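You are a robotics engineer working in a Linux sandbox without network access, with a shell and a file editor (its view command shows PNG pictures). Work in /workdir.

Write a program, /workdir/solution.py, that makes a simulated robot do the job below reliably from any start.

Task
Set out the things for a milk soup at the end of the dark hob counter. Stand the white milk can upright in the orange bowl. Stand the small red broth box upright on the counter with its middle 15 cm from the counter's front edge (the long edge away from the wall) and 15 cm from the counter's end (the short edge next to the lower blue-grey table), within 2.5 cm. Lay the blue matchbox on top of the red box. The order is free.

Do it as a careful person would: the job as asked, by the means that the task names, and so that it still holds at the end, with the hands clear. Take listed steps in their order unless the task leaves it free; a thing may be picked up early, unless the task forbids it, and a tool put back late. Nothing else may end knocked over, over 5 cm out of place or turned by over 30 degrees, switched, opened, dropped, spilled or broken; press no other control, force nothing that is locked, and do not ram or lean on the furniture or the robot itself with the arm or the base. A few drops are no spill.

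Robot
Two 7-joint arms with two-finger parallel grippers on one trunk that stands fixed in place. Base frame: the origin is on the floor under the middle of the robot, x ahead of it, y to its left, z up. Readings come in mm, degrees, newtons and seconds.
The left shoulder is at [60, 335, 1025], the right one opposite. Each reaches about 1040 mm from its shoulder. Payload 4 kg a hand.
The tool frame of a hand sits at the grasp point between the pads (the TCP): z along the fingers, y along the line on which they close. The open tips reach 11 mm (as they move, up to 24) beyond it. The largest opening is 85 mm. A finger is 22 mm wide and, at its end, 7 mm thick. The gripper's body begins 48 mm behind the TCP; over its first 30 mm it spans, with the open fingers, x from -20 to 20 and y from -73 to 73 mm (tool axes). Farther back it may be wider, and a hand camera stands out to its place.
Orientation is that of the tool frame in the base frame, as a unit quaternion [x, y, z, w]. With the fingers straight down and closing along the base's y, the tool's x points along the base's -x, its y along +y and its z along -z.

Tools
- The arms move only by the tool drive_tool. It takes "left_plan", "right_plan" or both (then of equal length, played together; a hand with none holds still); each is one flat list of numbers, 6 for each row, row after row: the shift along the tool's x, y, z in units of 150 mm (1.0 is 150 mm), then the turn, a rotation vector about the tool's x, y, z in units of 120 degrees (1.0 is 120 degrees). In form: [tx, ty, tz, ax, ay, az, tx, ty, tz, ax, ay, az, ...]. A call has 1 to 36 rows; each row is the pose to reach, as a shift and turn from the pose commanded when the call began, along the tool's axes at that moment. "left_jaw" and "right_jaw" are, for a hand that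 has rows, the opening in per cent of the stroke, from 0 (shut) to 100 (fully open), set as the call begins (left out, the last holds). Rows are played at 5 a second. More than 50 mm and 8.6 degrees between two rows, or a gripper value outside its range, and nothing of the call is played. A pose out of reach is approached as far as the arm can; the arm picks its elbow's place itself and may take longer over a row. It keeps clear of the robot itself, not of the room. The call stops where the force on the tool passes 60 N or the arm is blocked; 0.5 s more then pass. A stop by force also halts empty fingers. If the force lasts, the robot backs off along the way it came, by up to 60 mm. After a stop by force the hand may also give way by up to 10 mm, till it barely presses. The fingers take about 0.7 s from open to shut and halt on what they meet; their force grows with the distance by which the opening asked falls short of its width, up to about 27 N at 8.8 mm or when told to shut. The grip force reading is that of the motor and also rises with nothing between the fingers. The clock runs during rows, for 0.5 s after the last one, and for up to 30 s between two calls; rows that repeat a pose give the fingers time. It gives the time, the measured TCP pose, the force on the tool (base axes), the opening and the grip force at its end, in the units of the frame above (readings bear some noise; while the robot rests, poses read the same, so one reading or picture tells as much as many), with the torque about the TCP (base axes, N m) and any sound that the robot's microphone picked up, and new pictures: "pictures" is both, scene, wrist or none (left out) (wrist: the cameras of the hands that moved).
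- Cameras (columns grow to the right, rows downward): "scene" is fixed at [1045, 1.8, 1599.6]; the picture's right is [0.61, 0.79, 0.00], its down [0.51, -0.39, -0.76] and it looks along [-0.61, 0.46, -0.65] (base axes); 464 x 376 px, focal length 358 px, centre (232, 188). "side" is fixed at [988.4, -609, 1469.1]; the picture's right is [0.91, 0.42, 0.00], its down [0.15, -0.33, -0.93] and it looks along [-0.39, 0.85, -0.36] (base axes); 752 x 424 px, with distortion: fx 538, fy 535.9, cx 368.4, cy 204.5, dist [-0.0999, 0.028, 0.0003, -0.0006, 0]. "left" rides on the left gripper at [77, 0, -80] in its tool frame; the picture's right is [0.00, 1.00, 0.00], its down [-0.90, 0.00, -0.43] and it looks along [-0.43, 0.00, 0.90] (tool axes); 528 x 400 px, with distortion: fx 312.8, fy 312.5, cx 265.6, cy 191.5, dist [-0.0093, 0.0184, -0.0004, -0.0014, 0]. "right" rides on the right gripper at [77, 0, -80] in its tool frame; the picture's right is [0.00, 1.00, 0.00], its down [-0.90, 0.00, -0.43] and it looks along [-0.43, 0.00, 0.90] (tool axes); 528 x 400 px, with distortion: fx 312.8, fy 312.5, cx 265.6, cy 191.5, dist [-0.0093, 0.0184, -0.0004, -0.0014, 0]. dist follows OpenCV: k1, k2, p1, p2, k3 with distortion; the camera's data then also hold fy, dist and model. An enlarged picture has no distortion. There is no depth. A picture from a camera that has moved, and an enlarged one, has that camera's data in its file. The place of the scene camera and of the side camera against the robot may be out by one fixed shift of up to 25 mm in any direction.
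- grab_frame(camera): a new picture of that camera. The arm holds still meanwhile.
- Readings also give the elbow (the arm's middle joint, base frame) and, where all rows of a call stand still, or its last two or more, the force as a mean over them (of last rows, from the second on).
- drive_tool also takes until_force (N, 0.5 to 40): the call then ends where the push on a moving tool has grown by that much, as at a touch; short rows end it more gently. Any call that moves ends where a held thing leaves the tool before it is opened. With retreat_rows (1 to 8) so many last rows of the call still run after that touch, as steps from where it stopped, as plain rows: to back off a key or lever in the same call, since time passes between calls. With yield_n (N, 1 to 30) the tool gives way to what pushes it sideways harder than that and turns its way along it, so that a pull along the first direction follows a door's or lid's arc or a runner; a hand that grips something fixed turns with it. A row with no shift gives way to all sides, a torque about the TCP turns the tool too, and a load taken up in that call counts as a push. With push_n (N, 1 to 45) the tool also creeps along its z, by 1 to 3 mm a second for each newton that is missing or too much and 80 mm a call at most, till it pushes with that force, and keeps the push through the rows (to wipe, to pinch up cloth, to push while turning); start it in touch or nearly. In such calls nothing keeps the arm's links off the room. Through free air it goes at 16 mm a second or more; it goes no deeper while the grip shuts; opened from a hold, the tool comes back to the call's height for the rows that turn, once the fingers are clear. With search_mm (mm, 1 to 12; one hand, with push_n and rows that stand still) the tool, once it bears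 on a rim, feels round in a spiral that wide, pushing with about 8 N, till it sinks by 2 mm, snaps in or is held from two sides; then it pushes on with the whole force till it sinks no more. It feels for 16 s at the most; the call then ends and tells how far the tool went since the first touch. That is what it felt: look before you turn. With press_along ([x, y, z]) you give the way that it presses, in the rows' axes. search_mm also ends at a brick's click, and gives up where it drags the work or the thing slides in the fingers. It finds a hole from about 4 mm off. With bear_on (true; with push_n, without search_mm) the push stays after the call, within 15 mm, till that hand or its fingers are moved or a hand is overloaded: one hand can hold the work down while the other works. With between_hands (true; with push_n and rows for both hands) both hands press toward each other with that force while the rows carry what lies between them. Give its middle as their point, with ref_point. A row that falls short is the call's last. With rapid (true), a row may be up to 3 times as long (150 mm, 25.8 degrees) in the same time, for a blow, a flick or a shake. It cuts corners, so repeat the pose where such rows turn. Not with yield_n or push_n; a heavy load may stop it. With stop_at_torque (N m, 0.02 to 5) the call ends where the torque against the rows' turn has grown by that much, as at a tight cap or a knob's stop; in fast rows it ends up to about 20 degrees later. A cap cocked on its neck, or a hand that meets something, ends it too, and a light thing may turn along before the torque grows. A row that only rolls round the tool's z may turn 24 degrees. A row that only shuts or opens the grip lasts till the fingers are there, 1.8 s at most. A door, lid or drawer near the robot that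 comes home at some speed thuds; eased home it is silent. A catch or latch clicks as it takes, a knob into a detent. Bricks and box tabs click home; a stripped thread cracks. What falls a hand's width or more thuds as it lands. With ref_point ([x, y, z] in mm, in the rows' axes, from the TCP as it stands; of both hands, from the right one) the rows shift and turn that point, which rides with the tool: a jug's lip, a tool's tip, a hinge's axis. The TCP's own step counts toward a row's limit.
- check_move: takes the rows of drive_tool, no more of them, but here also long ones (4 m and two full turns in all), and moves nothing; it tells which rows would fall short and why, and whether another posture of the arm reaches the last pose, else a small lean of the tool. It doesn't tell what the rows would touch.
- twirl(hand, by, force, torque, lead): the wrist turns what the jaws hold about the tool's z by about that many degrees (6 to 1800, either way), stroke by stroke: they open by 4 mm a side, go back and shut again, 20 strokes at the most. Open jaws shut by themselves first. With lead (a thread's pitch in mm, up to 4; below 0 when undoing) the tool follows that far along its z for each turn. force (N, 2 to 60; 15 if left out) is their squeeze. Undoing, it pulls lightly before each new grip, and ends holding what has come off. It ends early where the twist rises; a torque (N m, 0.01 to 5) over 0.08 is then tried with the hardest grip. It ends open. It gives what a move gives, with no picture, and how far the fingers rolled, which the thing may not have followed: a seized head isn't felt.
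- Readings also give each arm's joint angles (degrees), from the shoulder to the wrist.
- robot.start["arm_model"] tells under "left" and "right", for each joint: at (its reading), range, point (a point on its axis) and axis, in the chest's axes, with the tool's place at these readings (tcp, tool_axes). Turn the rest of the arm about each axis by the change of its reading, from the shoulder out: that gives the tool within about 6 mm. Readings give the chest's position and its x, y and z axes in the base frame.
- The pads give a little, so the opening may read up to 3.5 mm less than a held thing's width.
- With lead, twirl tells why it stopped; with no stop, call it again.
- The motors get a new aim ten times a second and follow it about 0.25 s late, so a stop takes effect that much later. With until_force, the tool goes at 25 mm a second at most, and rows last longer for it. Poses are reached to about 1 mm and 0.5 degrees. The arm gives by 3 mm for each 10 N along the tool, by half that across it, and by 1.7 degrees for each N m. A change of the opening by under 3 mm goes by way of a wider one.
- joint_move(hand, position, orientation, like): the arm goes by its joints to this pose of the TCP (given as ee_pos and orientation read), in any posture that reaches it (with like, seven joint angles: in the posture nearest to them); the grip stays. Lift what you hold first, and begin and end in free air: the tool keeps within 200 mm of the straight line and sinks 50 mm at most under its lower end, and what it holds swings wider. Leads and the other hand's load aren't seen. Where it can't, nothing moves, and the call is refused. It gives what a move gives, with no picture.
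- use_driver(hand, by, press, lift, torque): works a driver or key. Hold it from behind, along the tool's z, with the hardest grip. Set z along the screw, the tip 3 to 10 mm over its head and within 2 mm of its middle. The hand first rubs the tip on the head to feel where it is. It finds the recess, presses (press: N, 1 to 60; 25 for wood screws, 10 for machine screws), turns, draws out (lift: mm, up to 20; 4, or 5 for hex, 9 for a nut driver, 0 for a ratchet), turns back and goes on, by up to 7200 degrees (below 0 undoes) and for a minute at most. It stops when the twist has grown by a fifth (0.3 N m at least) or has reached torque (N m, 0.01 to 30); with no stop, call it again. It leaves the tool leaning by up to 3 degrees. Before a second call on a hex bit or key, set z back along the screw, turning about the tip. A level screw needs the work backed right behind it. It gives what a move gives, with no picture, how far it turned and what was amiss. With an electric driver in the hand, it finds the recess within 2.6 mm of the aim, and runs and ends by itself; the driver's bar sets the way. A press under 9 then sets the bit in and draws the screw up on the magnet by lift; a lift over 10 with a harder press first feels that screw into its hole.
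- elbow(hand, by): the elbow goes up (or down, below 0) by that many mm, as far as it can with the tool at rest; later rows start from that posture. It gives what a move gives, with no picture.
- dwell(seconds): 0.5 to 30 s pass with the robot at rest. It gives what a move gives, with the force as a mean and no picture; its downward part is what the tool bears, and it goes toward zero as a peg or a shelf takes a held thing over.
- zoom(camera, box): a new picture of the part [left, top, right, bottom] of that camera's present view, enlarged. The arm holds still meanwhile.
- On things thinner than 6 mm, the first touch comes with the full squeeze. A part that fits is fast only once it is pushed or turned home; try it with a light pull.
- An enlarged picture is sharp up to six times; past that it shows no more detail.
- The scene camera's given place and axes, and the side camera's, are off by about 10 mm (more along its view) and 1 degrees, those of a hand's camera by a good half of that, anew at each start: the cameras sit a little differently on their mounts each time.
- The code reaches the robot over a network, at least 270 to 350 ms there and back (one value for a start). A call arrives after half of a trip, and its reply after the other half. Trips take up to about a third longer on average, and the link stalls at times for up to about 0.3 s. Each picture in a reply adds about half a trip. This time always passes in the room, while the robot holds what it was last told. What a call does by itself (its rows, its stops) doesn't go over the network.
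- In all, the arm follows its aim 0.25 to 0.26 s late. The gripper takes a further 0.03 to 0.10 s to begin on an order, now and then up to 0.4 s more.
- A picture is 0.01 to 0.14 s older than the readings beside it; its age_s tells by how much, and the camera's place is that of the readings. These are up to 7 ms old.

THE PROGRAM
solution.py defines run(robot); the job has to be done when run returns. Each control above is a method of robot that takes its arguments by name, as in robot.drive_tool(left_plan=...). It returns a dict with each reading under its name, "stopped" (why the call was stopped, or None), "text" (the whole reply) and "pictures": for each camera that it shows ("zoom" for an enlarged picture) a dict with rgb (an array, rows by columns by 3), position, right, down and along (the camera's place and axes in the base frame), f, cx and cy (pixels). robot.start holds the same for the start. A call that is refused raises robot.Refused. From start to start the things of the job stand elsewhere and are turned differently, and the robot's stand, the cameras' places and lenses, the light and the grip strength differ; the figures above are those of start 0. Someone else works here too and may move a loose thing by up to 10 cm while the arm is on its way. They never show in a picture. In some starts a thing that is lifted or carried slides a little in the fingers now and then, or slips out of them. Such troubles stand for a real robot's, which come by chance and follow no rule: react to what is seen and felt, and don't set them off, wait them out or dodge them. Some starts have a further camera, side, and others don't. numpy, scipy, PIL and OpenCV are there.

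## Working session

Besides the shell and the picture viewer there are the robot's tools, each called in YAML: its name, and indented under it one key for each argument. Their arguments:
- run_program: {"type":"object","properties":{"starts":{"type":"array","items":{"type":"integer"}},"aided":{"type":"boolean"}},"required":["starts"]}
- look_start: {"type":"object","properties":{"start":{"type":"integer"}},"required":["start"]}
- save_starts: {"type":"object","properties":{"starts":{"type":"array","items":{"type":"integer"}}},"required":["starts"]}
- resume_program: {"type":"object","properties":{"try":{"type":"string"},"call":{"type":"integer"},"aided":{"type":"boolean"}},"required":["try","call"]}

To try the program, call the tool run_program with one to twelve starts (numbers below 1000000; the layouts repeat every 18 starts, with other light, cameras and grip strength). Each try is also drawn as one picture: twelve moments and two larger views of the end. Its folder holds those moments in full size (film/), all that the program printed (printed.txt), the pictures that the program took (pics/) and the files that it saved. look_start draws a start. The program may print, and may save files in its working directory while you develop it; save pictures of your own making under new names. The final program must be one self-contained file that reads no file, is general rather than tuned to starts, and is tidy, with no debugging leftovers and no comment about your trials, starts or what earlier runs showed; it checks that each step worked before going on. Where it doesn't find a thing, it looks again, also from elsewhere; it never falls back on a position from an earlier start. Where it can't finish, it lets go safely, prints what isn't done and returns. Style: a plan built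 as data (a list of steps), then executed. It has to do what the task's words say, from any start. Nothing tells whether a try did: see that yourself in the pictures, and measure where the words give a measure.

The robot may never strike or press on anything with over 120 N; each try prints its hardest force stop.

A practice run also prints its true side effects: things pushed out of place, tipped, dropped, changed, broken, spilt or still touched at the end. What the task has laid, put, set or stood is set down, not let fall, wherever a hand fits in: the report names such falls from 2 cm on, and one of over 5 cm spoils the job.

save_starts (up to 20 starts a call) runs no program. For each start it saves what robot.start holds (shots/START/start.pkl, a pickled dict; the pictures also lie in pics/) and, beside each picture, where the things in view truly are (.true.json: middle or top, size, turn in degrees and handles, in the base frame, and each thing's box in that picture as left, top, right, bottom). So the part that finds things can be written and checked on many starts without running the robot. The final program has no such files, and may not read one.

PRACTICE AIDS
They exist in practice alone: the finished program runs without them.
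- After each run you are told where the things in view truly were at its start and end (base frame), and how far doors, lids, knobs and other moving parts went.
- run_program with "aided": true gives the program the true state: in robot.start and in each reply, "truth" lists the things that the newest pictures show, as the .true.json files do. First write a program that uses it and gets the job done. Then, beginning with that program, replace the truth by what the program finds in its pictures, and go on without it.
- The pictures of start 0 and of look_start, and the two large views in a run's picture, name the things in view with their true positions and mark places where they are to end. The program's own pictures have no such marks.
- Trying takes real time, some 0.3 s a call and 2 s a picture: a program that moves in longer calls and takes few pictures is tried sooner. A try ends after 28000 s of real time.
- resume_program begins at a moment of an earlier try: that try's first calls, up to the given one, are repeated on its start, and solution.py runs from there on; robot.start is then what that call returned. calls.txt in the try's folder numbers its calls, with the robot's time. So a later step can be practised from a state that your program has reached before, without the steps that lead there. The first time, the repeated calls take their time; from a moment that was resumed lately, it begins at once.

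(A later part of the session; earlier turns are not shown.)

```bash
cd /workdir && cat runs/027_start534387/out.txt | cut -c1-220; cat runs/027_start534387/printed.txt
```

```text
   corner [ 316.5 -304.5  900. ] support 0.51 0.27
#8 t27 find_things ([('bowl', 'err [10.8 -6.9  0. ] up1.0/0'), ('broth', 'err [  7.9 -11.    0. ] up1.0/0'), ('match', 'err [  5.2 -14.3   0. ] up1.0/0'), ('agar', '[886.9  38.9 950. ] up1.0')], 'corner err [-13.5  -4.5 
#10 t40 locate ('bowl', 'left', 'err [ 4.8 -6.4  0. ] up1.0/0') cpu1.1
#12 t45 locate ('broth', 'left', 'err [ 6.9 -6.   0. ] up1.0/0') cpu1.2
#14 t51 locate ('match', 'left', 'err [ 8.9 -0.   0. ] up1.0/0') cpu1.0
#39 t131 calibrate (['left', 'right'], 15, '902.1') cpu27.4
   corner [ 332.5 -298.5  902.1] support 0.91 0.68
   corner [ 332.5 -298.5  902.1] support 0.84 0.29
   corner [ 332.5 -298.5  902.1] support 0.86 0.44
   corner [ 332.5 -301.5  902.1] support 0.83 0.55
   corner [ 332.5 -298.5  902.1] support 0.87 0.48
#52 t180 find_corner corner err [2.5 1.5 2.1] 0.0 cpu17.8
#59 t211 locate ('can', 'right', 'err [-2.5 -0.2  2.1] up1.0/0') cpu8.9
#63 t229 feel_counter ('899.6', {'left': array([ 0. ,  4.4,  7.6, -0.4, -0.4,  0.3]), 'right': array([ 5.5, -6.4,  6.7,  0.1,  0.3, -0.3])}, [('bowl', 'err [-0.4 -0.7 -0.4] up1.0/0'), ('broth', 'err [-0.1 -0.5 -0.4] up1.
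#65 t238 locate ('bowl', 'right', 'err [-0.7 -0.7 -0.4] up1.0/0') cpu0.5
#67 t242 locate ('can', 'right', 'err [ 0.1 -0.6 -0.4] up1.0/0') cpu1.7
#67 t242 best_move can right w74 tilt 52>52 off [-2.1 -1.2 25.8] strain 0.4 0.1 crowd 0.0 0.0 cpu0.2
#76 t261 watch_load ('can', 'slid 0', 'err [0.9 0.5 1.3] up1.0/0') cpu0.1
#76 t261 stopover 150 from goal, 75 from start cpu0.0
!!#77 Setback in put can bowl: the right hand fell short by 8 mm and 0 degrees
#79 t271 watch_load ('can', 'slid 29', 'err [ 1.9  1.7 -1.7] up1.0/0') cpu0.2
#81 t275 watch_load ('can', 'slid 29', 'err [ 1.9  1.8 -1.5] up1.0/0') cpu0.1
#81 t275 lower -1.1 cpu0.2
#84 t286 recover  cpu0.7
#86 t292 locate ('bowl', 'left', 'err [-0.2 -0.2 -0.4] up1.0/0') cpu1.1
#89 t304 locate ('can', 'right', 'err [ 0.3 -0.1 -0.4] up1.0/0') cpu1.7
#89 t304 best_move can right w74 tilt 52>52 off [-2.3  0.6 25.8] strain 0.5 0.3 crowd 0.0 0.0 cpu0.2
#98 t323 watch_load ('can', 'slid 0', 'err [-0.1  0.3  1.4] up1.0/0') cpu0.1
#98 t323 stopover 148 from goal, 74 from start cpu0.0
#100 t327 watch_load ('can', 'slid 8', 'err [-0.5  1.   1.7] up1.0/3') cpu0.1
!!#102 Setback in put can bowl: the right hand was stopped: stopped in row 15 (right hand): the held thing left the tool; the commanded pose is now the measured one
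#104 t341 recover  cpu0.1
#106 t347 locate ('bowl', 'left', 'err [-0.7  0.1 -0.4] up1.0/0') cpu1.0
#110 t358 locate ('can', 'left', 'err [ 1.8 -1.7 -0.4] up1.0/0') cpu4.2
#110 t358 best_move can right w74 tilt 30>30 off [-1.4 -0.4 18.6] strain 0.1 0.0 crowd 0.0 0.0 cpu0.1
#121 t388 watch_load ('can', 'slid 0', 'err [ 0.3 -0.4 -0.6] up1.0/0') cpu0.2
#121 t388 stopover 142 from goal, 0 from start cpu0.0
#123 t392 watch_load ('can', 'slid 0', 'err [ 0.4  0.2 -1.1] up1.0/1') cpu0.1
#126 t400 watch_load ('can', 'slid 0', 'err [ 0.4  0.2 -0.9] up1.0/0') cpu0.2
#129 t408 watch_load ('can', 'slid 0', 'err [ 0.5 -0.  -0.7] up1.0/0') cpu0.2
#129 t408 lower -0.3 cpu0.2
#129 t408 slide_way (array([ 0.5, -0.2,  0. ]), array([ 0.5, -0.2,  0. ])) cpu0.0
#133 t416 locate ('bowl', 'right', 'err [-0.7 -0.9 -0.4] up1.0/0') cpu0.5
#135 t420 locate ('can', 'right', 'err [-0.9 -1.4 -0.4] up1.0/0') cpu1.9
#137 t425 locate ('broth', 'right', 'err [-0.1 -0.  -0.4] up1.0/0') cpu1.2
#137 t425 best_move broth right w30 tilt 30>30 off [-3.   0.   5.2] strain 0.1 0.2 crowd 0.0 0.0 cpu0.5
#145 t443 watch_load ('broth', 'slid 0', 'err [ 0.1 -0.1 -0.2] up1.0/0') cpu0.2
#147 t449 watch_load ('broth', 'slid 0', 'err [0.1 1.1 0.1] up1.0/0') cpu0.2
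#150 t455 watch_load ('broth', 'slid 0', 'err [0.4 0.5 0.2] up1.0/0') cpu0.1
#150 t455 lower 0.6 cpu0.2
#155 t473 locate ('broth', 'left', 'err [ 0.8  0.  -0.4] up1.0/0') cpu1.1
#157 t477 locate ('broth', 'left', 'err [ 0.5  0.2 -0.4] up1.0/0') cpu1.2
#159 t483 locate ('match', 'left', 'err [ 0.  -0.6 -0.4] up1.0/0') cpu1.3
#159 t483 best_move match right w36 tilt -0>-0 off [-0.  0. 24.] strain 0.3 0.1 crowd 0.0 1.8 cpu0.7
#169 t512 watch_load ('match', 'slid 0', 'err [ 1.2 -1.7 -1.5] up1.0/0') cpu0.2
#169 t512 stopover 97 from goal, 115 from start cpu0.0
#171 t516 watch_load ('match', 'slid 0', 'err [-0.1 -1.8 -2.1] up1.0/0') cpu0.2
#174 t523 watch_load ('match', 'slid 0', 'err [-0.5 -1.7 -2.2] up1.0/0') cpu0.2
#177 t528 watch_load ('match', 'slid 0', 'err [-0.8 -1.5 -1.8] up1.0/0') cpu0.2
#177 t528 lower -1.4 cpu0.2
#182 t545 locate ('broth', 'left', 'err [ 1.  -0.2 -0.4] up1.0/0') cpu1.3
#184 t549 locate ('match', 'left', 'err [ 0.8 -0.5 -0.4] up1.0/0') cpu1.2
#186 t554 locate ('bowl', 'left', 'err [-0.2 -0.2 -0.4] up1.0/0') cpu1.3
#188 t558 locate ('can', 'left', 'err [ 0.1 -1.2 -0.4] up1.0/0') cpu2.5
#190 t564 locate ('broth', 'left', 'err [ 2.  -1.5 -0.4] up1.0/0') cpu1.1
#192 t568 locate ('broth', 'left', 'err [ 0.5 -0.2 -0.4] up1.0/0') cpu1.1
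#194 t572 locate ('match', 'left', 'err [ 0.5 -0.5 -0.4] up1.0/0') cpu1.1
!!#195 Done: the can stands in the bowl, the broth box on its spot and the matchbox lies on top.
peak MB 279 cpu 106
Setback in put can bowl: the right hand fell short by 8 mm and 0 degrees
Setback in put can bowl: the right hand was stopped: stopped in row 15 (right hand): the held thing left the tool; the commanded pose is now the measu
Done: the can stands in the bowl, the broth box on its spot and the matchbox lies on top.
```

run_program:
  starts: [717345,445870,456023,115230,242347,213332,451797,715750,447767]
  aided: true

```text
start 717345: the program ran to its end; ended at 461 s after 157 calls; force stops 0; side effects: none; picture: runs/028_start717345/film.png
truly, at the start (base frame, mm): evaporated milk can middle [887.0, 18.0, 950.0], turned -28.0 degrees; melamine bowl middle [725.0, -148.0, 931.0], turned -15.0 degrees; broth cube box middle [572.0, 149.0, 925.0], turned 180.0 degrees; hob counter end top top [670.0, -20.0, 900.0], turned 180.0 degrees; safety match box middle [455.0, 145.0, 908.0], turned 64.0 degrees
truly, at the end (base frame, mm): evaporated milk can middle [725.0, -148.0, 954.0], turned -46.0 degrees; melamine bowl middle [725.0, -148.0, 931.0], turned -15.0 degrees; broth cube box middle [535.0, -99.0, 925.0], turned 135.0 degrees; hob counter end top top [670.0, -20.0, 900.0], turned 180.0 degrees; safety match box middle [535.0, -99.0, 958.0], turned -45.0 degrees; far hob right knob middle [620.0, 541.0, 917.0], turned to 0.0 degrees (shut 0.0, open 160.0); far hob left knob middle [620.0, 638.0, 917.0], turned to 0.0 degrees (shut 0.0, open 160.0); utensil caddy middle [480.0, -620.0, 790.0], turned 180.0 degrees
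truly, parts that move: far hob right knob turns from 0 (shut) to 160 (open) degrees: 0 at the start, 0 to 0 on the way, 0 at the end; far hob left knob turns from 0 (shut) to 160 (open) degrees: 0 at the start, 0 to 0 on the way, 0 at the end
Setback in put can bowl: the white milk can has moved
Done: the can stands in the bowl, the broth box on its spot and the matchbox lies on top.

start 445870: the program ran to its end; ended at 462 s after 167 calls; force stops 0; side effects: none; picture: runs/028_start445870/film.png
truly, at the start (base frame, mm): evaporated milk can middle [947.0, -110.0, 950.0], turned -100.0 degrees; melamine bowl middle [738.0, -88.0, 931.0], turned -6.0 degrees; broth cube box middle [749.0, 141.0, 925.0], turned -180.0 degrees; hob counter end top top [670.0, 30.0, 900.0], turned -180.0 degrees; safety match box middle [559.0, 159.0, 908.0], turned 142.0 degrees
truly, at the end (base frame, mm): evaporated milk can middle [739.0, -88.0, 954.0], turned -134.0 degrees; melamine bowl middle [739.0, -88.0, 931.0], turned -6.0 degrees; broth cube box middle [531.0, -50.0, 925.0], turned 135.0 degrees; hob counter end top top [670.0, 30.0, 900.0], turned -180.0 degrees; safety match box middle [532.0, -51.0, 958.0], turned 135.0 degrees; far hob right knob middle [620.0, 592.0, 917.0], turned to 0.0 degrees (shut 0.0, open 160.0); far hob left knob middle [620.0, 688.0, 917.0], turned to 0.0 degrees (shut 0.0, open 160.0); utensil caddy middle [480.0, -570.0, 790.0], turned -180.0 degrees
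truly, parts that move: far hob right knob turns from 0 (shut) to 160 (open) degrees: 0 at the start, 0 to 0 on the way, 0 at the end; far hob left knob turns from 0 (shut) to 160 (open) degrees: 0 at the start, 0 to 0 on the way, 0 at the end
Setback in put match broth: the red broth box has moved
Done: the can stands in the bowl, the broth box on its spot and the matchbox lies on top.

start 456023: the program ran to its end; ended at 542 s after 184 calls; force stops 0; side effects: none; picture: runs/028_start456023/film.png
truly, at the start (base frame, mm): evaporated milk can middle [861.0, -127.0, 950.0], turned -3.0 degrees; melamine bowl middle [652.0, -178.0, 931.0], turned -66.0 degrees; broth cube box middle [548.0, 28.0, 925.0], turned 180.0 degrees; hob counter end top top [620.0, -70.0, 900.0], turned 180.0 degrees; safety match box middle [397.0, 8.0, 908.0], turned 159.0 degrees
truly, at the end (base frame, mm): evaporated milk can middle [651.0, -176.0, 954.0], turned 0.0 degrees; melamine bowl middle [651.0, -177.0, 931.0], turned -66.0 degrees; broth cube box middle [482.0, -148.0, 925.0], turned -150.0 degrees; hob counter end top top [620.0, -70.0, 900.0], turned 180.0 degrees; safety match box middle [484.0, -147.0, 958.0], turned -151.0 degrees; far hob left knob middle [570.0, 588.0, 917.0], turned to 0.0 degrees (shut 0.0, open 160.0); far hob right knob middle [570.0, 491.0, 917.0], turned to 0.0 degrees (shut 0.0, open 160.0); utensil caddy middle [430.0, -670.0, 790.0], turned 180.0 degrees
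truly, parts that move: far hob right knob turns from 0 (shut) to 160 (open) degrees: 0 at the start, 0 to 0 on the way, 0 at the end; far hob left knob turns from 0 (shut) to 160 (open) degrees: 0 at the start, 0 to 0 on the way, 0 at the end
Setback in put can bowl: the white milk can has moved
Setback in put match broth: the right hand was stopped: stopped in row 11 (right hand): the held thing left the tool; the commanded pose is now the me
Done: the can stands in the bowl, the broth box on its spot and the matchbox lies on top.

start 115230: the program ran to its end; ended at 515 s after 177 calls; force stops 0; side effects: none; picture: runs/028_start115230/film.png
truly, at the start (base frame, mm): evaporated milk can middle [851.0, 63.0, 950.0], turned 57.0 degrees; melamine bowl middle [694.0, -94.0, 931.0], turned -8.0 degrees; broth cube box middle [591.0, 153.0, 925.0], turned 180.0 degrees; hob counter end top top [620.0, 30.0, 900.0], turned 180.0 degrees; safety match box middle [403.0, 146.0, 908.0], turned 137.0 degrees; agar powder box middle [744.0, 150.0, 950.0], turned 180.0 degrees
truly, at the end (base frame, mm): evaporated milk can middle [696.0, -95.0, 954.0], turned 3.0 degrees; melamine bowl middle [695.0, -95.0, 931.0], turned -8.0 degrees; broth cube box middle [483.0, -51.0, 925.0], turned 135.0 degrees; hob counter end top top [620.0, 30.0, 900.0], turned 180.0 degrees; safety match box middle [484.0, -50.0, 958.0], turned -46.0 degrees; far hob right knob middle [570.0, 591.0, 917.0], turned to 0.0 degrees (shut 0.0, open 160.0); far hob left knob middle [570.0, 688.0, 917.0], turned to 0.0 degrees (shut 0.0, open 160.0); utensil caddy middle [430.0, -570.0, 790.0], turned 180.0 degrees; mesh food cover middle [740.0, -630.0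, 868.0], turned 180.0 degrees
truly, parts that move: far hob right knob turns from 0 (shut) to 160 (open) degrees: 0 at the start, 0 to 0 on the way, 0 at the end; far hob left knob turns from 0 (shut) to 160 (open) degrees: 0 at the start, 0 to 0 on the way, 0 at the end
Setback in put can bowl: the white milk can has moved
Setback in put match broth: the right hand was stopped: stopped in row 9 (right hand): the held thing left the tool; the commanded pose is now the mea
Done: the can stands in the bowl, the broth box on its spot and the matchbox lies on top.

start 242347: the program ran to its end; ended at 418 s after 144 calls; force stops 0; side effects: none; picture: runs/028_start242347/film.png
truly, at the start (base frame, mm): evaporated milk can middle [802.0, -195.0, 950.0], turned -95.0 degrees; melamine bowl middle [623.0, -90.0, 931.0], turned 87.0 degrees; broth cube box middle [589.0, 61.0, 925.0], turned 180.0 degrees; hob counter end top top [620.0, -20.0, 900.0], turned 180.0 degrees; safety match box middle [498.0, 47.0, 908.0], turned 72.0 degrees
truly, at the end (base frame, mm): evaporated milk can middle [625.0, -87.0, 954.0], turned -80.0 degrees; melamine bowl middle [624.0, -88.0, 931.0], turned 87.0 degrees; broth cube box middle [480.0, -101.0, 925.0], turned -120.0 degrees; hob counter end top top [620.0, -20.0, 900.0], turned 180.0 degrees; safety match box middle [478.0, -99.0, 958.0], turned 60.0 degrees; far hob right knob middle [570.0, 541.0, 917.0], turned to 0.0 degrees (shut 0.0, open 160.0); far hob left knob middle [570.0, 638.0, 917.0], turned to 0.0 degrees (shut 0.0, open 160.0); utensil caddy middle [430.0, -620.0, 790.0], turned 180.0 degrees
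truly, parts that move: far hob right knob turns from 0 (shut) to 160 (open) degrees: 0 at the start, 0 to 0 on the way, 0 at the end; far hob left knob turns from 0 (shut) to 160 (open) degrees: 0 at the start, 0 to 0 on the way, 0 at the end
Done: the can stands in the bowl, the broth box on its spot and the matchbox lies on top.

start 213332: the program ran to its end; ended at 430 s after 150 calls; force stops 0; side effects: none; picture: runs/028_start213332/film.png
truly, at the start (base frame, mm): evaporated milk can middle [865.0, -31.0, 950.0], turned -102.0 degrees; melamine bowl middle [625.0, -54.0, 931.0], turned -113.0 degrees; broth cube box middle [598.0, 174.0, 925.0], turned 180.0 degrees; hob counter end top top [620.0, 30.0, 900.0], turned 180.0 degrees; safety match box middle [444.0, 146.0, 908.0], turned -143.0 degrees
truly, at the end (base frame, mm): evaporated milk can middle [625.0, -54.0, 954.0], turned -118.0 degrees; melamine bowl middle [625.0, -54.0, 931.0], turned -113.0 degrees; broth cube box middle [483.0, -50.0, 925.0], turned 135.0 degrees; hob counter end top top [620.0, 30.0, 900.0], turned 180.0 degrees; safety match box middle [481.0, -49.0, 958.0], turned 135.0 degrees; far hob right knob middle [570.0, 591.0, 917.0], turned to 0.0 degrees (shut 0.0, open 160.0); far hob left knob middle [570.0, 688.0, 917.0], turned to 0.0 degrees (shut 0.0, open 160.0); utensil caddy middle [430.0, -570.0, 790.0], turned 180.0 degrees; mesh food cover middle [740.0, -630.0, 868.0], turned 180.0 degrees
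truly, parts that move: far hob right knob turns from 0 (shut) to 160 (open) degrees: 0 at the start, 0 to 0 on the way, 0 at the end; far hob left knob turns from 0 (shut) to 160 (open) degrees: 0 at the start, 0 to 0 on the way, 0 at the end
Done: the can stands in the bowl, the broth box on its spot and the matchbox lies on top.

start 451797: the program ran to its end; ended at 1024 s after 366 calls; force stops 0; side effects: none; picture: runs/028_start451797/film.png
truly, at the start (base frame, mm): evaporated milk can middle [848.0, -253.0, 950.0], turned 119.0 degrees; melamine bowl middle [624.0, -77.0, 931.0], turned -106.0 degrees; broth cube box middle [687.0, 62.0, 925.0], turned 180.0 degrees; hob counter end top top [620.0, -70.0, 900.0], turned 180.0 degrees; safety match box middle [513.0, 57.0, 908.0], turned 28.0 degrees
truly, at the end (base frame, mm): evaporated milk can middle [625.0, -76.0, 954.0], turned 135.0 degrees; melamine bowl middle [625.0, -76.0, 931.0], turned -107.0 degrees; broth cube box middle [481.0, -148.0, 925.0], turned 150.0 degrees; hob counter end top top [620.0, -70.0, 900.0], turned 180.0 degrees; safety match box middle [481.0, -146.0, 958.0], turned -32.0 degrees; far hob left knob middle [570.0, 588.0, 917.0], turned to 0.0 degrees (shut 0.0, open 160.0); far hob right knob middle [570.0, 491.0, 917.0], turned to 0.0 degrees (shut 0.0, open 160.0); utensil caddy middle [430.0, -670.0, 790.0], turned 180.0 degrees
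truly, parts that move: far hob right knob turns from 0 (shut) to 160 (open) degrees: 0 at the start, 0 to 0 on the way, 0 at the end; far hob left knob turns from 0 (shut) to 160 (open) degrees: 0 at the start, 0 to 0 on the way, 0 at the end
Setback in put match broth: the right hand was stopped: stopped in row 16 (right hand): the held thing left the tool; the commanded pose is now the me
Setback in put match broth: the blue matchbox does not stay in its place
Done: the can stands in the bowl, the broth box on its spot and the matchbox lies on top.

start 715750: the program ran to its end; ended at 400 s after 142 calls; force stops 0; side effects: none; picture: runs/028_start715750/film.png
truly, at the start (base frame, mm): evaporated milk can middle [774.0, -112.0, 950.0], turned -38.0 degrees; melamine bowl middle [623.0, 0.0, 931.0], turned 180.0 degrees; broth cube box middle [554.0, 129.0, 925.0], turned 180.0 degrees; hob counter end top top [620.0, 30.0, 900.0], turned 180.0 degrees; safety match box middle [469.0, 152.0, 908.0], turned 143.0 degrees
truly, at the end (base frame, mm): evaporated milk can middle [620.0, 1.0, 954.0], turned -53.0 degrees; melamine bowl middle [621.0, 0.0, 931.0], turned 180.0 degrees; broth cube box middle [483.0, -50.0, 925.0], turned -150.0 degrees; hob counter end top top [620.0, 30.0, 900.0], turned 180.0 degrees; safety match box middle [482.0, -49.0, 958.0], turned -151.0 degrees; far hob right knob middle [570.0, 591.0, 917.0], turned to 0.0 degrees (shut 0.0, open 160.0); far hob left knob middle [570.0, 688.0, 917.0], turned to 0.0 degrees (shut 0.0, open 160.0); utensil caddy middle [430.0, -570.0, 790.0], turned 180.0 degrees; mesh food cover middle [740.0, -630.0, 868.0], turned 180.0 degrees
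truly, parts that move: far hob right knob turns from 0 (shut) to 160 (open) degrees: 0 at the start, 0 to 0 on the way, 0 at the end; far hob left knob turns from 0 (shut) to 160 (open) degrees: 0 at the start, 0 to 0 on the way, 0 at the end
Done: the can stands in the bowl, the broth box on its spot and the matchbox lies on top.

start 447767: the program ran to its end; ended at 482 s after 159 calls; force stops 0; side effects: none; picture: runs/028_start447767/film.png
truly, at the start (base frame, mm): evaporated milk can middle [819.0, -119.0, 950.0], turned -15.0 degrees; melamine bowl middle [608.0, -45.0, 931.0], turned -81.0 degrees; broth cube box middle [560.0, 72.0, 925.0], turned -180.0 degrees; hob counter end top top [620.0, -70.0, 900.0], turned -180.0 degrees; safety match box middle [392.0, 45.0, 908.0], turned -17.0 degrees
truly, at the end (base frame, mm): evaporated milk can middle [611.0, -45.0, 954.0], turned -16.0 degrees; melamine bowl middle [610.0, -44.0, 931.0], turned -81.0 degrees; broth cube box middle [482.0, -148.0, 925.0], turned -105.0 degrees; hob counter end top top [620.0, -70.0, 900.0], turned -180.0 degrees; safety match box middle [483.0, -145.0, 958.0], turned 75.0 degrees; far hob left knob middle [570.0, 588.0, 917.0], turned to 0.0 degrees (shut 0.0, open 160.0); far hob right knob middle [570.0, 492.0, 917.0], turned to 0.0 degrees (shut 0.0, open 160.0); utensil caddy middle [430.0, -670.0, 790.0], turned -180.0 degrees
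truly, parts that move: far hob right knob turns from 0 (shut) to 160 (open) degrees: 0 at the start, 0 to 0 on the way, 0 at the end; far hob left knob turns from 0 (shut) to 160 (open) degrees: 0 at the start, 0 to 0 on the way, 0 at the end
Setback in put can bowl: the white milk can has moved
Done: the can stands in the bowl, the broth box on its spot and the matchbox lies on top.
```

```bash
cd /workdir && sed -n '/put match broth\|best_move match/,$p' runs/028_start451797/out.txt | cut -c1-200; cat runs/028_start451797/printed.txt; cat dev/show.py
```

```text
#118 t368 best_move match right w36 tilt -0>-0 off [ 0. -0. 24.] strain 0.0 0.1 crowd 0.0 1.8 cpu0.5
#128 t395 watch_load ('match', 'slid 0', 'err [-0.9  0.1 -2.2] up1.0/0') cpu0.1
#128 t395 stopover 182 from goal, 26 from start cpu0.0
#130 t400 watch_load ('match', 'slid 6', 'err [-0.6 -0.6 -1.2] up1.0/1') cpu0.1
!!#132 Setback in put match broth: the right hand was stopped: stopped in row 16 (right hand): the held thing left the tool; the commanded pose is now the measured one
#134 t413 recover  cpu0.0
#136 t419 locate ('broth', 'left', 'err [-0.8  0.5 -0.1] up1.0/0') cpu1.0
#138 t422 locate ('match', 'left', 'err [  -9.6 -121.   -10.1] up-1.0/1') cpu0.8
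#138 t422 best_move match None cpu0.0
#138 t422 best_move match None cpu0.0
#138 t422 best_move match None cpu0.1
#138 t422 best_move match right w55 tilt 20>20 off [ -0.   -6.7 -18.3] strain 0.1 0.1 crowd 2.5 0.0 cpu0.4
#147 t453 watch_load ('match', 'slid 0', 'err [-1.  -0.4 -0.4] up-1.0/180') cpu0.1
#149 t458 watch_load ('match', 'slid 0', 'err [ 0.2 -1.2  4.3] up-1.0/178') cpu0.1
#152 t463 watch_load ('match', 'slid 0', 'err [-0.3 -0.5  4. ] up-1.0/177') cpu0.1
#152 t463 lower 5.1 cpu0.1
#157 t480 locate ('broth', 'left', 'err [-0.8  0.  -0.1] up1.0/0') cpu1.1
#159 t486 locate ('match', 'left', 'err [-1.8  0.  -1.1] up-1.0/177') cpu0.7
#159 t486 best_move match None cpu0.0
#159 t486 best_move match None cpu0.0
#159 t486 best_move match None cpu0.2
#159 t486 best_move match left w36 tilt 0>0 off [  0.    0.  -19.5] strain 0.1 0.1 crowd 0.0 0.0 cpu0.1
#167 t510 watch_load ('match', 'slid 0', 'err [-1.5  0.5  1.1] up-1.0/180') cpu0.1
#169 t513 watch_load ('match', 'slid 0', 'err [-0.8  0.3  0.6] up-1.0/180') cpu0.2
#172 t518 watch_load ('match', 'slid 0', 'err [-0.8  0.5  1.1] up-1.0/179') cpu0.2
#172 t518 lower 1.2 cpu0.2
#176 t529 locate ('broth', 'left', 'err [-0.5  0.  -0.1] up1.0/0') cpu1.1
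#178 t534 locate ('match', 'left', 'err [ 0.   0.5 -0.1] up-1.0/180') cpu0.6
#178 t534 best_move match None cpu0.0
#178 t534 best_move match None cpu0.0
#178 t534 best_move match None cpu0.2
#178 t534 best_move match left w36 tilt 0>0 off [  0.    0.  -19.5] strain 0.0 0.0 crowd 0.0 0.0 cpu0.1
#186 t559 watch_load ('match', 'slid 0', 'err [-0.3 -0.1 -0.8] up-1.0/180') cpu0.2
#188 t562 watch_load ('match', 'slid 0', 'err [-0.7 -0.5 -1. ] up-1.0/180') cpu0.2
#191 t567 watch_load ('match', 'slid 0', 'err [-0.6  0.  -0.6] up-1.0/180') cpu0.2
#191 t567 lower -0.5 cpu0.2
#195 t578 locate ('broth', 'left', 'err [-0.5  0.2 -0.1] up1.0/0') cpu1.0
#197 t583 locate ('match', 'left', 'err [-0.8  0.2 -0.1] up-1.0/180') cpu0.8
#197 t583 best_move match None cpu0.0
#197 t583 best_move match None cpu0.0
#197 t583 best_move match None cpu0.2
#197 t583 best_move match left w36 tilt 0>0 off [  0.    0.  -19.5] strain 0.1 0.1 crowd 0.0 0.0 cpu0.1
#205 t608 watch_load ('match', 'slid 0', 'err [-0.5 -0.3  0.5] up-1.0/180') cpu0.2
#207 t612 watch_load ('match', 'slid 0', 'err [-0.4 -0.2  0.5] up-1.0/180') cpu0.2
#210 t617 watch_load ('match', 'slid 0', 'err [-0.7 -0.   0.3] up-1.0/180') cpu0.2
#210 t617 lower 0.4 cpu0.2
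#214 t628 locate ('broth', 'left', 'err [-0.8  0.2 -0.1] up1.0/0') cpu1.1
#216 t633 locate ('match', 'left', 'err [-0.5 -0.2 -0.1] up-1.0/180') cpu0.8
#216 t633 best_move match None cpu0.0
#216 t633 best_move match None cpu0.0
#216 t633 best_move match None cpu0.2
#216 t633 best_move match left w36 tilt 0>0 off [  0.    0.  -19.5] strain 0.0 0.0 crowd 0.0 0.0 cpu0.1
#224 t659 watch_load ('match', 'slid 0', 'err [ 0.5 -0.2  0.8] up-1.0/180') cpu0.2
#226 t662 watch_load ('match', 'slid 0', 'err [ 0.  -0.3  0.6] up-1.0/180') cpu0.2
#229 t667 watch_load ('match', 'slid 0', 'err [ 0.5 -0.2  0.9] up-1.0/180') cpu0.2
#229 t667 lower 1.0 cpu0.2
#233 t678 locate ('broth', 'left', 'err [-0.8 -0.2 -0.1] up1.0/0') cpu1.2
#235 t683 locate ('match', 'left', 'err [-0.5 -0.2 -0.1] up-1.0/180') cpu0.8
#235 t683 best_move match None cpu0.0
#235 t683 best_move match None cpu0.0
#235 t683 best_move match None cpu0.2
#235 t683 best_move match left w36 tilt 0>0 off [  0.    0.  -19.5] strain 0.0 0.0 crowd 0.0 0.0 cpu0.1
#243 t707 watch_load ('match', 'slid 0', 'err [-1.1 -0.3 -0.2] up-1.0/180') cpu0.2
#245 t710 watch_load ('match', 'slid 0', 'err [-1.   0.6  4.2] up-1.0/179') cpu0.2
#248 t715 watch_load ('match', 'slid 0', 'err [-1.4  0.2  3.8] up-1.0/179') cpu0.2
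#248 t715 lower 4.9 cpu0.2
!!#250 Setback in put match broth: the blue matchbox does not stay in its place
#252 t729 recover  cpu0.0
#254 t735 locate ('broth', 'left', 'err [-0.5  0.  -0.1] up1.0/0') cpu1.2
#256 t740 locate ('match', 'left', 'err [-0.8  0.2 -0.1] up-1.0/180') cpu0.8
#256 t740 best_move match None cpu0.0
#256 t740 best_move match None cpu0.0
#256 t740 best_move match None cpu0.1
#256 t740 best_move match left w36 tilt 0>0 off [  0.    0.  -19.5] strain 0.0 0.0 crowd 0.0 0.0 cpu0.1
#264 t765 watch_load ('match', 'slid 0', 'err [ 1.8 -0.6 -0.4] up-1.0/180') cpu0.2
#266 t768 watch_load ('match', 'slid 0', 'err [ 1.5  0.2 -1.1] up-1.0/180') cpu0.2
#269 t774 watch_load ('match', 'slid 0', 'err [ 1.5  0.3 -0.6] up-1.0/180') cpu0.2
#269 t774 lower -0.5 cpu0.2
#273 t784 locate ('broth', 'left', 'err [-0.8  0.  -0.1] up1.0/0') cpu1.1
#275 t790 locate ('match', 'left', 'err [-0.5  0.5 -0.1] up-1.0/180') cpu0.8
#275 t790 best_move match None cpu0.0
#275 t790 best_move match None cpu0.0
#275 t790 best_move match None cpu0.2
#275 t790 best_move match left w36 tilt 0>0 off [  0.    0.  -19.5] strain 0.0 0.0 crowd 0.0 0.0 cpu0.1
#283 t815 watch_load ('match', 'slid 0', 'err [-0.2  0.8  0. ] up-1.0/180') cpu0.2
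#285 t818 watch_load ('match', 'slid 0', 'err [-0.3  0.  -0.5] up-1.0/179') cpu0.2
#288 t824 watch_load ('match', 'slid 0', 'err [-0.2  0.3 -0.4] up-1.0/179') cpu0.2
#288 t824 lower -0.3 cpu0.2
#292 t834 locate ('broth', 'left', 'err [-0.8 -0.2 -0.1] up1.0/0') cpu1.1
#294 t840 locate ('match', 'left', 'err [-0.8  0.2 -0.1] up-1.0/180') cpu0.8
#294 t840 best_move match None cpu0.0
#294 t840 best_move match None cpu0.0
#294 t840 best_move match None cpu0.2
#294 t840 best_move match left w36 tilt 0>0 off [  0.    0.  -19.5] strain 0.0 0.1 crowd 0.0 0.0 cpu0.1
#302 t864 watch_load ('match', 'slid 0', 'err [-1.1 -0.4  0.9] up-1.0/180') cpu0.2
#304 t869 watch_load ('match', 'slid 0', 'err [-0.7  1.1  4.3] up-1.0/179') cpu0.2
#307 t874 watch_load ('match', 'slid 0', 'err [-0.5  1.   5.2] up-1.0/179') cpu0.1
#307 t874 lower 5.3 cpu0.2
#311 t884 locate ('broth', 'left', 'err [-0.8  0.  -0.1] up1.0/0') cpu1.1
#313 t890 locate ('match', 'left', 'err [-1.   0.  -0.1] up-1.0/180') cpu1.2
#313 t890 best_move match None cpu0.0
#313 t890 best_move match None cpu0.0
#313 t890 best_move match left w55 tilt 60>-30 off [ -0.   -8.5 -15.3] strain 0.3 0.1 crowd 0.0 0.0 cpu0.1
#321 t910 watch_load ('match', 'slid 0', 'err [-1.1 -0.1 -0.4] up-1.0/180') cpu0.1
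#323 t916 watch_load ('match', 'slid 0', 'err [3.3 2.  2.7] up-0.0/94') cpu0.1
#326 t921 watch_load ('match', 'slid 0', 'err [3.2 2.3 3.3] up0.0/94') cpu0.1
#326 t921 lower 3.3 cpu0.1
#330 t933 locate ('broth', 'left', 'err [-0.5  0.2 -0.1] up1.0/0') cpu1.2
#332 t938 locate ('match', 'left', 'err [-0.2  0.  -0.1] up0.0/90') cpu0.8
#332 t938 best_move match left w55 tilt -30>60 off [ -0.  -12.4  17.5] strain 0.3 0.5 crowd 0.0 5.6 cpu0.5
#341 t960 watch_load ('match', 'slid 0', 'err [-0.7 -0.9 -1.1] up-0.0/90') cpu0.2
#341 t960 stopover 97 from goal, 58 from start cpu0.0
#343 t966 watch_load ('match', 'slid 0', 'err [-1.  -1.3  1.2] up1.0/1') cpu0.2
#346 t973 watch_load ('match', 'slid 0', 'err [-0.1 -0.9  0.2] up1.0/0') cpu0.2
#349 t979 watch_load ('match', 'slid 0', 'err [-0.6 -0.9  0.9] up1.0/1') cpu0.2
#349 t979 lower 0.9 cpu0.2
#353 t991 locate ('broth', 'left', 'err [-0.2  0.8 -0.1] up1.0/0') cpu1.2
#355 t995 locate ('match', 'left', 'err [-0.5  0.2 -0.1] up1.0/0') cpu1.1
#357 t999 locate ('bowl', 'left', 'err [-1.7  0.8 -0.1] up1.0/0') cpu1.3
#359 t1003 locate ('can', 'left', 'err [-0.9  0.1 -0.1] up1.0/0') cpu2.4
#361 t1009 locate ('broth', 'left', 'err [-0.5  0.  -0.1] up1.0/0') cpu0.9
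#363 t1013 locate ('broth', 'left', 'err [-1.2  1.2 -0.1] up1.0/0') cpu1.0
#365 t1017 locate ('match', 'left', 'err [-0.5  0.  -0.1] up1.0/0') cpu0.9
!!#366 Done: the can stands in the bowl, the broth box on its spot and the matchbox lies on top.
peak MB 358 cpu 181
Setback in put match broth: the right hand was stopped: stopped in row 16 (right hand): the held thing left the tool; the commanded pose is now the me
Setback in put match broth: the blue matchbox does not stay in its place
Done: the can stands in the bowl, the broth box on its spot and the matchbox lies on top.
"""show.py run idx,idx ... : pictures of these log entries with the beliefs drawn"""
import sys,pickle,glob,numpy as np; sys.path.insert(0,'/workdir/dev')
exec(''.join(open(f).read() for f in sorted(glob.glob('/workdir/dev/parts/[1-6]_*.py'))))
def load(d): return pickle.load(open('/workdir/runs/'+d+'/log.pkl','rb'))
class Fake:
    def __init__(s,L): s.start=L[0]
def state(L,i):
    """a Job as it stood at entry i, and that entry's view"""
    j=Job(Fake(L)); b=L[i]['belief']; k=j.kitchen; k.things,k.level,k.counter=dict(b['things']),b['level'],b['counter']; j.arms.mounts.update(b['mounts'])
    j.arms.readings=[s for s in L[:i+1] if 'left_ee_pos' in s][-1]
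    v=[View(c,p,j.arms.mounts,j.arms.balls(c)) for c,p in L[i].get('pictures',{}).items()]
    return j,(v[0] if v else None)
def draw(v,things,im=None,col=(0,255,0)):
    if im is None: im=v.rgb[:,:,::-1].copy()
    for n,pose in things.items():
        pts=outline(v,n,pose)[0]; px,dep=v.project(carried(pose,pts))
        for p,dd in zip(px,dep):
            if abs(p).max()<3000 and dd>20: cv2.circle(im,(int(round(p[0])),int(round(p[1]))),1,col,-1)
    return im
def tiles(ims,cols=4,f=.75,out='/workdir/pics/t1.png'):
    h,w=400,528; cols=min(cols,len(ims)); o=np.zeros(((len(ims)+cols-1)//cols*h,cols*w,3),np.uint8)
    for k,im in enumerate(ims): im=im[:h,:w]; o[k//cols*h:k//cols*h+im.shape[0],k%cols*w:k%cols*w+im.shape[1]]=im
    cv2.imwrite(out,cv2.resize(o,None,fx=f,fy=f,interpolation=cv2.INTER_AREA))
if __name__=='__main__':
    ims=[]
    for spec in sys.argv[1:]:
        d,idx=spec.split(':'); L=load(d); I=[]
        for a in idx.split(','):
            I+=range(int(a.split('-')[0]),int(a.split('-')[-1])+1)
        for i in I:
            if not L[i].get('pictures'): continue
            j,v=state(L,i); im=draw(v,j.kitchen.things); cv2.putText(im,'%s #%d %s'%(d[4:],i,'>'.join(L[i]['stack'][-3:-1])),(5,15),0,.5,(0,255,255)); ims.append(im)
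    tiles(ims)
```

```bash
cd /workdir && cat dev/parts/2_vision.py
```

```text
# ---------------------------------------------------------------- pictures

# match: how well the visible outline agrees with the picture. seen: the share that is visible.
Fit = namedtuple("Fit", "pose match seen score")
NOT_FOUND = Fit(None, 0.0, 0.0, -1.0)
SURE_MATCH, GOOD_MATCH, FAINT_MATCH = 0.75, 0.5, 0.35
MOUNT_DOUBT = 22.0  # how far along its view a camera may sit from its given place
FLAT = np.eye(3)[:2]
QUARTER_TURN = np.array([[0, 1], [-1, 0]])
ZERO, NO_TURN = np.zeros((1, 3)), np.eye(4)[None]


def camera_pose(picture):
    pose = shift(picture["position"])
    pose[:3, :3] = np.transpose([picture[axis] for axis in ("right", "down", "along")])
    return pose


class View:
    """One picture with its camera; `mounts` holds the corrections of the cameras' poses."""

    def __init__(self, camera, picture, mounts, robot_balls):
        self.camera, self.mounts, self.robot_balls = camera, mounts, robot_balls
        self.focal = picture["f"]
        self.lens = np.array([[self.focal, 0, picture["cx"]],
                              [0, picture.get("fy", self.focal), picture["cy"]], [0, 0, 1.0]])
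        self.given = camera_pose(picture)
        distortion = np.array(picture.get("dist", np.zeros(5)), float)
        self.rgb = cv2.undistort(np.ascontiguousarray(picture["rgb"], np.uint8), self.lens, distortion)
        filled = cv2.undistort(np.ones(self.rgb.shape[:2], np.float32), self.lens, distortion)
        self.inside = ndimage.binary_erosion(filled > 0.99, iterations=3)

    @property
    def logs(self):
        return np.log(np.float32(self.rgb) / 255 + 0.04)

    @property
    def pose(self):
        return corrected(self.given, self.mounts.get(self.camera, np.zeros(6)))

    def project(self, points, pose=None):
        """Pixels and depths of points in the base frame."""
        local = seen_from(self.pose if pose is None else pose, points)
        depth = np.maximum(local[..., 2], 1.0)
        return local[..., :2] / depth[..., None] * self.lens.diagonal()[:2] + self.lens[:2, 2], depth

    def on_level(self, pixel, level):
        pose = self.pose
        ray = pose[:3, :3] @ np.linalg.solve(self.lens, [*pixel, 1.0])
        return place(pose) + ray * (level - pose[2, 3]) / min(ray[2], -1e-3)

    @staticmethod
    def sample(image, pixels, how=cv2.INTER_LINEAR):
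        pixels = np.float32(np.clip(pixels, -9, 9999))
        return cv2.remap(image, pixels[..., 0], pixels[..., 1], how, borderValue=0)

    def depth_map(self, things):
        """How near the robot or one of these things comes to the camera at each pixel."""
        balls = [self.robot_balls] + [np.c_[carried(pose, skin(name)), np.full(len(skin(name)), 5)]
                                      for name, pose in things.items()]
        balls = np.vstack(balls)
        pixels, depth = self.project(balls[:, :3])
        nearest = np.full(self.inside.shape, 1e4, np.float32)
        for i in np.argsort(-depth):
            if depth[i] > 25 and np.abs(pixels[i]).max() < 2000:
                radius = int(self.focal * balls[i, 3] / depth[i] + 2)
                cv2.circle(nearest, (int(pixels[i, 0]), int(pixels[i, 1])), radius, depth[i], -1)
        return nearest * self.inside

    @lru_cache(maxsize=12)
    def cue(self, name, blur=0.0):
        """Per pixel: whiteness and either the thing's colour or, for the can, all colours."""
        if blur:
            return cv2.GaussianBlur(self.cue(name), (0, 0), blur)
        logs = self.logs
        if KINDS[name].colour is None:
            return np.dstack([logs.min(2), logs])
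        hue, saturation, value = cv2.split(cv2.cvtColor(np.float32(self.rgb) / 255, cv2.COLOR_RGB2HSV))
        own, spread, least = KINDS[name].colour
        colour = (ramp(np.abs(wrap(hue - own)), spread + 3, spread - 3)
                  * ramp(saturation, least - 0.14, least + 0.14) * ramp(value, 0.12, 0.4))
        return np.dstack([logs.min(2), np.float32(colour)])

    def edges(self, blur):
        logs = cv2.GaussianBlur(self.logs, (0, 0), blur)
        return edge_directions(logs, blur / 2, 0.05 / blur) * self.inside[..., None]


def edge_directions(logs, blur, faint):
    """Per pixel: the direction of the edge there, with its angle doubled; short where the edge is faint."""
    dx, dy = (cv2.Sobel(logs, -1, *order, scale=1 / 8) for order in ((1, 0), (0, 1)))
    products = np.dstack([(dx * dx - dy * dy).mean(2), 2 * (dx * dy).mean(2), (dx * dx + dy * dy).mean(2)])
    products = cv2.GaussianBlur(products, (0, 0), blur)
    return products[..., :2] / (products[..., 2:] + faint ** 2)


def corrected(camera_pose, mount):
    return camera_pose @ shift(mount[:3]) @ swing(mount[3:])


def outline(view, name, pose, count=96):
    """Points along a thing's outline, their outward normals in the picture, and which are on a lid."""
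    low, high = rings(name)
    next_low, next_high = np.roll(low, -1, 0), np.roll(high, -1, 0)
    eye = seen_from(pose, place(view.pose))
    facing = np.sum(np.cross(next_low - low, high - low) * (eye - low), 1) > 0
    edges = [(a, b, False) for a, b in np.stack([low, high], 1)[facing != np.roll(facing, 1)]]
    for ring, following, shown in ((high, next_high, eye[2] > high[0, 2]), (low, next_low, eye[2] < low[0, 2])):
        lid = shown and name == "can"
        edges += [(a, b, lid) for a, b in np.stack([ring, following], 1)[(facing != shown) | lid]]
    starts, ends, on_lid = (np.array(column) for column in zip(*edges))
    first, last = (view.project(carried(pose, points))[0] for points in (starts, ends))
    normals = unit(last - first) @ QUARTER_TURN
    normals *= np.sign(np.sum(normals * (first - view.project(place(pose))[0]), 1))[:, None]
    run = np.r_[0, np.cumsum(length(last - first) + 1e-6)]
    position = np.interp((np.arange(count) + 0.5) / count * run[-1], run, np.arange(len(run)))
    edge = position.astype(int)
    points = starts[edge] + (ends - starts)[edge] * (position - edge)[:, None]
    return points, normals[edge], on_lid[edge]


def best_nearby(view, name, pose, depth_map, grain, offsets, turns):
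    """The best among the poses that differ from this one by an offset and a turn."""
    points, normals, on_lid = outline(view, name, pose)
    poses = (shift(place(pose) + offsets)[:, None] @ (turns @ attitude(pose))).reshape(-1, 4, 4)
    pixels, depth = view.project(carried(poses, points))
    per_mm = view.focal / np.median(depth)
    slack = 1.7 if view.camera in view.mounts else max(1.7, half_size(name)[0] * MOUNT_DOUBT / np.median(depth))
    swell = np.linspace(-1, 1, 2 * int(slack / 1.5) + 3) * (0.5 + slack * per_mm) if grain < 3 else [0]
    pixels = np.vstack([pixels + normals * more for more in swell])
    poses, depth = np.vstack([poses] * len(swell)), np.vstack([depth] * len(swell))
    blur = 2 ** (round(2 * np.log2(np.clip(max(grain, 1) * per_mm, 1.4, 32))) / 2)
    cue, outward = view.cue(name, 0.7 * blur), normals * 1.5 * blur
    step = view.sample(cue, pixels - outward) - view.sample(cue, pixels + outward)
    paler = np.tanh(step[..., 0] / 0.6)
    if name == "can":  # the shiny lid may be lighter or darker than what lies behind it
        onward = outward @ QUARTER_TURN
        mottle = view.sample(cue, pixels - onward) - view.sample(cue, pixels + onward)
        contrast = np.where(on_lid, np.tanh((length(step[..., 1:]) - length(mottle[..., 1:])) / 0.6), paler)
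    else:
        contrast = step[..., 1] if name == "bowl" else np.maximum(step[..., 1], 0.6 * paler - 0.1)
    visible = view.sample(depth_map, pixels, cv2.INTER_NEAREST) > depth + 2
    scores = np.where(visible, contrast, 0.3).mean(1)
    scores -= 1e-5 * length(place(poses) - place(pose))
    best = scores.argmax()
    match = contrast[best, visible[best]].mean() if visible[best].any() else 0.0
    return Fit(poses[best], match, visible[best].mean(), scores[best])


def grid(directions, reach, step):
    steps = np.arange(-round(reach / step), round(reach / step) + 1) * step
    return np.array(list(itertools.product(steps, repeat=len(directions)))) @ directions


def refine(view, name, pose, depth_map, coarsest=4):
    """Slides and turns a thing on its level until its outline fits best."""
    spins = KINDS[name].foot and abs(pose[2, 2]) > 0.99
    angles = np.zeros(1) if spins else np.degrees(np.arange(-2, 3) / 2 / half_size(name).max())
    for grain in (g for g in (8, 4, 2, 1, 0.5) if g <= coarsest):
        for _ in range(4):
            fit = best_nearby(view, name, pose, depth_map, grain,
                              grid(FLAT, grain, grain / 2), turn("z", angles * grain))
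            settled = np.allclose(fit.pose, pose)
            pose = fit.pose
            if settled:
                break
    return fit


def patches(view, name, level):
    """Where, on this level, the largest patches of a thing's colour lie."""
    mask = cv2.morphologyEx(np.uint8(view.cue(name)[..., 1] > 0.45), cv2.MORPH_CLOSE, np.ones((5, 5)))
    _, _, stats, centres = cv2.connectedComponentsWithStats(mask)
    found = []
    for area, centre in sorted(zip(stats[1:, cv2.CC_STAT_AREA], centres[1:].tolist()), reverse=True):
        point = view.on_level(centre, level)
        real_area = area * (view.project(point)[1] / view.focal) ** 2
        if area > 20 and 0.08 < real_area / np.prod(np.sort(KINDS[name].size)[1:]) < 3:
            found.append(point)
    return found


def search(view, name, seeds, depth_map, attitudes, span):
    """The best fit, in any of these attitudes, near any seed: a point on the level it rests on."""
    found = []
    for rank, rest in enumerate(attitudes):
        headings = [0] if KINDS[name].foot and rank == 0 else range(0, 180, 15)
        rough = [best_nearby(view, name, resting(name, shift(seed) @ turn("z", heading) @ rest, seed[2]),
                             depth_map, 6, grid(FLAT, span, 6), NO_TURN)
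                 for seed in seeds for heading in headings]
        for fit in sorted(rough, key=lambda f: -f.score)[:4]:
            found.append(refine(view, name, fit.pose, depth_map))
    return found


def stray_colour(view, name, pose):
    """How much of a thing's colour lies just outside its outline, as a share of the area inside."""
    if KINDS[name].colour is None:
        return 0.0
    pixels, depth = view.project(carried(pose, np.vstack(rings(name))))
    outside = np.ones(view.inside.shape, np.uint8)
    cv2.fillConvexPoly(outside, cv2.convexHull(np.int32(np.clip(pixels, -3000, 3000))), 0)
    away = (cv2.distanceTransform(outside, cv2.DIST_L2, 3) - 1.5) * depth.mean() / view.focal
    stray = (away > 2) & (away < 22) & (view.cue(name)[..., 1] > 0.55)
    return min(stray.sum() / max((outside == 0).sum(), 1), 0.3)


def shows_can_bottom(view, pose, depth_map):
    """Whether the end of the can that faces the camera clearly lacks the lid's pull ring."""
    eye, disc = seen_from(pose, place(view.pose)), grid(FLAT, 28, 1.5)
    middle = UP * half_size("can") * np.sign(eye)
    pixels, depth = view.project(carried(pose, middle + disc[length(disc) < 28])[None])
    shown = view.sample(depth_map, pixels, cv2.INTER_NEAREST) > depth
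    if not shown.all() or depth.mean() > 300 or abs(unit(eye - middle)[2]) < 0.6:
        return False
    detail = view.sample(view.cue("can", 1.0) - view.cue("can", 3.0), pixels)[..., 0]
    return np.percentile(np.abs(detail), 97) < 0.014


def right_way_up(view, name, pose, known, depth_map):
    """Of a pose and its upside-down twin, the one that agrees with the thing's print, else with its past."""
    eye = unit(seen_from(pose, place(view.pose)))

    def blank(points):
        """Which of these points on the thing lack its colour; empty if they are mostly hidden."""
        pixels, depth = view.project(carried(pose, points)[None])
        shown = view.sample(depth_map, pixels, cv2.INTER_NEAREST) > depth
        return view.sample(view.cue(name), pixels)[shown & (shown.mean() > 0.6), 1] < 0.3

    evidence = pose[:3, 2] @ known[:3, 2]
    if name == "match":  # the top bears a label, the underside is plain blue
        face = blank(block((-22, -14, 8), (22, 14, 8), 2) * np.sign(eye[2]))
        if face.size and abs(eye[2]) > 0.35:
            evidence = (face.mean() - 0.15) * eye[2]
    elif name == "can" and shows_can_bottom(view, pose, depth_map):
        evidence = -eye[2]
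    elif abs(pose[2, 2]) > 0.5:
        evidence = pose[2, 2]
    elif name == "broth":  # each broad face has a white strip at its left end
        strip = block((26, 15, -18), (31, 15, 18), 3) * (np.sign(eye[1]), np.sign(eye[1]), 1)
        votes = np.r_[blank(strip), ~blank(strip * (-1, 1, 1))]
        if votes.size and abs(eye[1]) > 0.2:
            evidence = votes.mean() - 0.5
    else:  # a toppled can points away from where it stood
        evidence += pose[:3, 2] @ (place(pose) - place(known)) / 100
    return pose if evidence >= 0 else pose @ turn("x", 180)


class Marks:
    """The edges that a thing shows as it is gripped, by which it is followed if it slides in the fingers."""

    BLURS = (4.0, 2.5, 1.4)

    def __init__(self, view, name, pose, depth_map):
        points = np.reshape(np.meshgrid(*(np.arange(-half, half + 0.1) for half in half_size(name))), (3, -1)).T
        points = points[np.abs(distance_to(name, np.eye(4), points) + 0.3) < 0.6]
        facing = distance_to(name, np.eye(4), points + 4 * unit(seen_from(pose, place(view.pose)) - points)) > 0.2
        pixels, depth = view.project(carried(pose, points[facing])[None])
        shown = view.sample(depth_map, pixels, cv2.INTER_NEAREST)[0] > depth[0] - 4
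        edges = [view.sample(view.edges(blur), pixels)[0] for blur in self.BLURS]
        sharpest = np.sort(np.argsort(-length(edges[-1]) * shown)[:max(int(0.3 * shown.sum()), 1)])
        chosen = sharpest[::len(sharpest) // 400 + 1]
        self.points, self.edges = points[facing][chosen], [edge[chosen] for edge in edges]

    def slide(self, view, pose, tool):
        """How far the thing has slid from this pose, which it can only do along the pads."""
        across = tool[:3, 1]
        ways = np.array([-UP, np.cross(UP, across), across])
        images = [view.edges(blur) for blur in self.BLURS]

        def moved(changes):
            return shift(place(tool) + changes[:, :3] @ ways) @ turn(across, changes[:, 3]) @ shift(-place(tool)) @ pose

        def scores(changes, stage):
            found = view.sample(images[stage], view.project(carried(moved(changes), self.points))[0])
            agreement = np.sum(found * self.edges[stage], (1, 2)) / (np.sum(self.edges[stage] ** 2) + 1e-6)
            return agreement - np.abs(changes) @ (0.001, 0.002, 0.002, 0.002)

        changes = np.array(list(itertools.product(range(-6, 55, 3), np.arange(-9, 10, 1.5), [0], range(-14, 15, 7))))
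        fits = []
        for change in changes[np.argsort(-scores(changes, 0))[:8]]:
            for stage, scale in ((1, 1), (1, 1), (1, 1), (2, 0.5), (2, 0.5)):
                nearby = change + grid(np.diag([1.5, 0.7, 0.5, 2.5]) * scale, 1, 1)
                change = nearby[scores(nearby, stage).argmax()]
            fits.append(change)
        fits = np.array(fits)
        return place(moved(fits)[scores(fits, 2).argmax()]) - place(pose)


def sightings(view, things):
    """For each thing that a view shows whole: (view, name, height over the counter, pixel) of its middle."""
    found = []
    for name, pose in things.items():
        others = {other: where for other, where in things.items() if other != name}
        fit = refine(view, name, pose, view.depth_map(others), 8)
        if fit.seen > 0.85 and fit.match > GOOD_MATCH:
            rim = half_size(name)[2] if name == "bowl" else 0
            found.append((view, name, half_height(name, pose) + rim, view.project(place(fit.pose) + UP * rim)[0]))
    return found


def adjust(seen, worktop, doubt):
    """Camera corrections, the counter's height and the landmarks' places that fit all sightings.

    `doubt` is how far off the given height may be. Gives also each sighting's miss in mm.
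    """
    cameras = sorted({view.camera for view, *_ in seen})
    marks = {mark: view.on_level(pixel, worktop + height)[:2] for view, mark, height, pixel in seen}
    spread = np.tile([6, 6, 6, 0.6, 0.6, 0.6], len(cameras))

    def unpack(x):
        mounts = dict(zip(cameras, x[1:1 + len(spread)].reshape(-1, 6)))
        return mounts, x[0], dict(zip(marks, x[1 + len(spread):].reshape(-1, 2)))

    def misses(x):
        mounts, level, places = unpack(x)
        fixes = {camera: corrected(np.eye(4), mount) for camera, mount in mounts.items()}
        out = []
        for view, mark, height, pixel in seen:
            expected, depth = view.project(np.r_[places[mark], level + height], view.given @ fixes[view.camera])
            out.append((expected - pixel) * depth / view.focal)
        return np.array(out)

    def residuals(x):
        miss = misses(x) / 0.7
        miss /= (1 + length(miss)[:, None] ** 2 / 4) ** 0.25
        return np.r_[miss.ravel(), x[1:1 + len(spread)] / spread, (x[0] - worktop) / doubt]

    start = np.r_[worktop, np.zeros(len(spread)), np.ravel(list(marks.values()))]
    solved = least_squares(residuals, start, x_scale="jac", max_nfev=40).x
    return *unpack(solved), length(misses(solved))
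```

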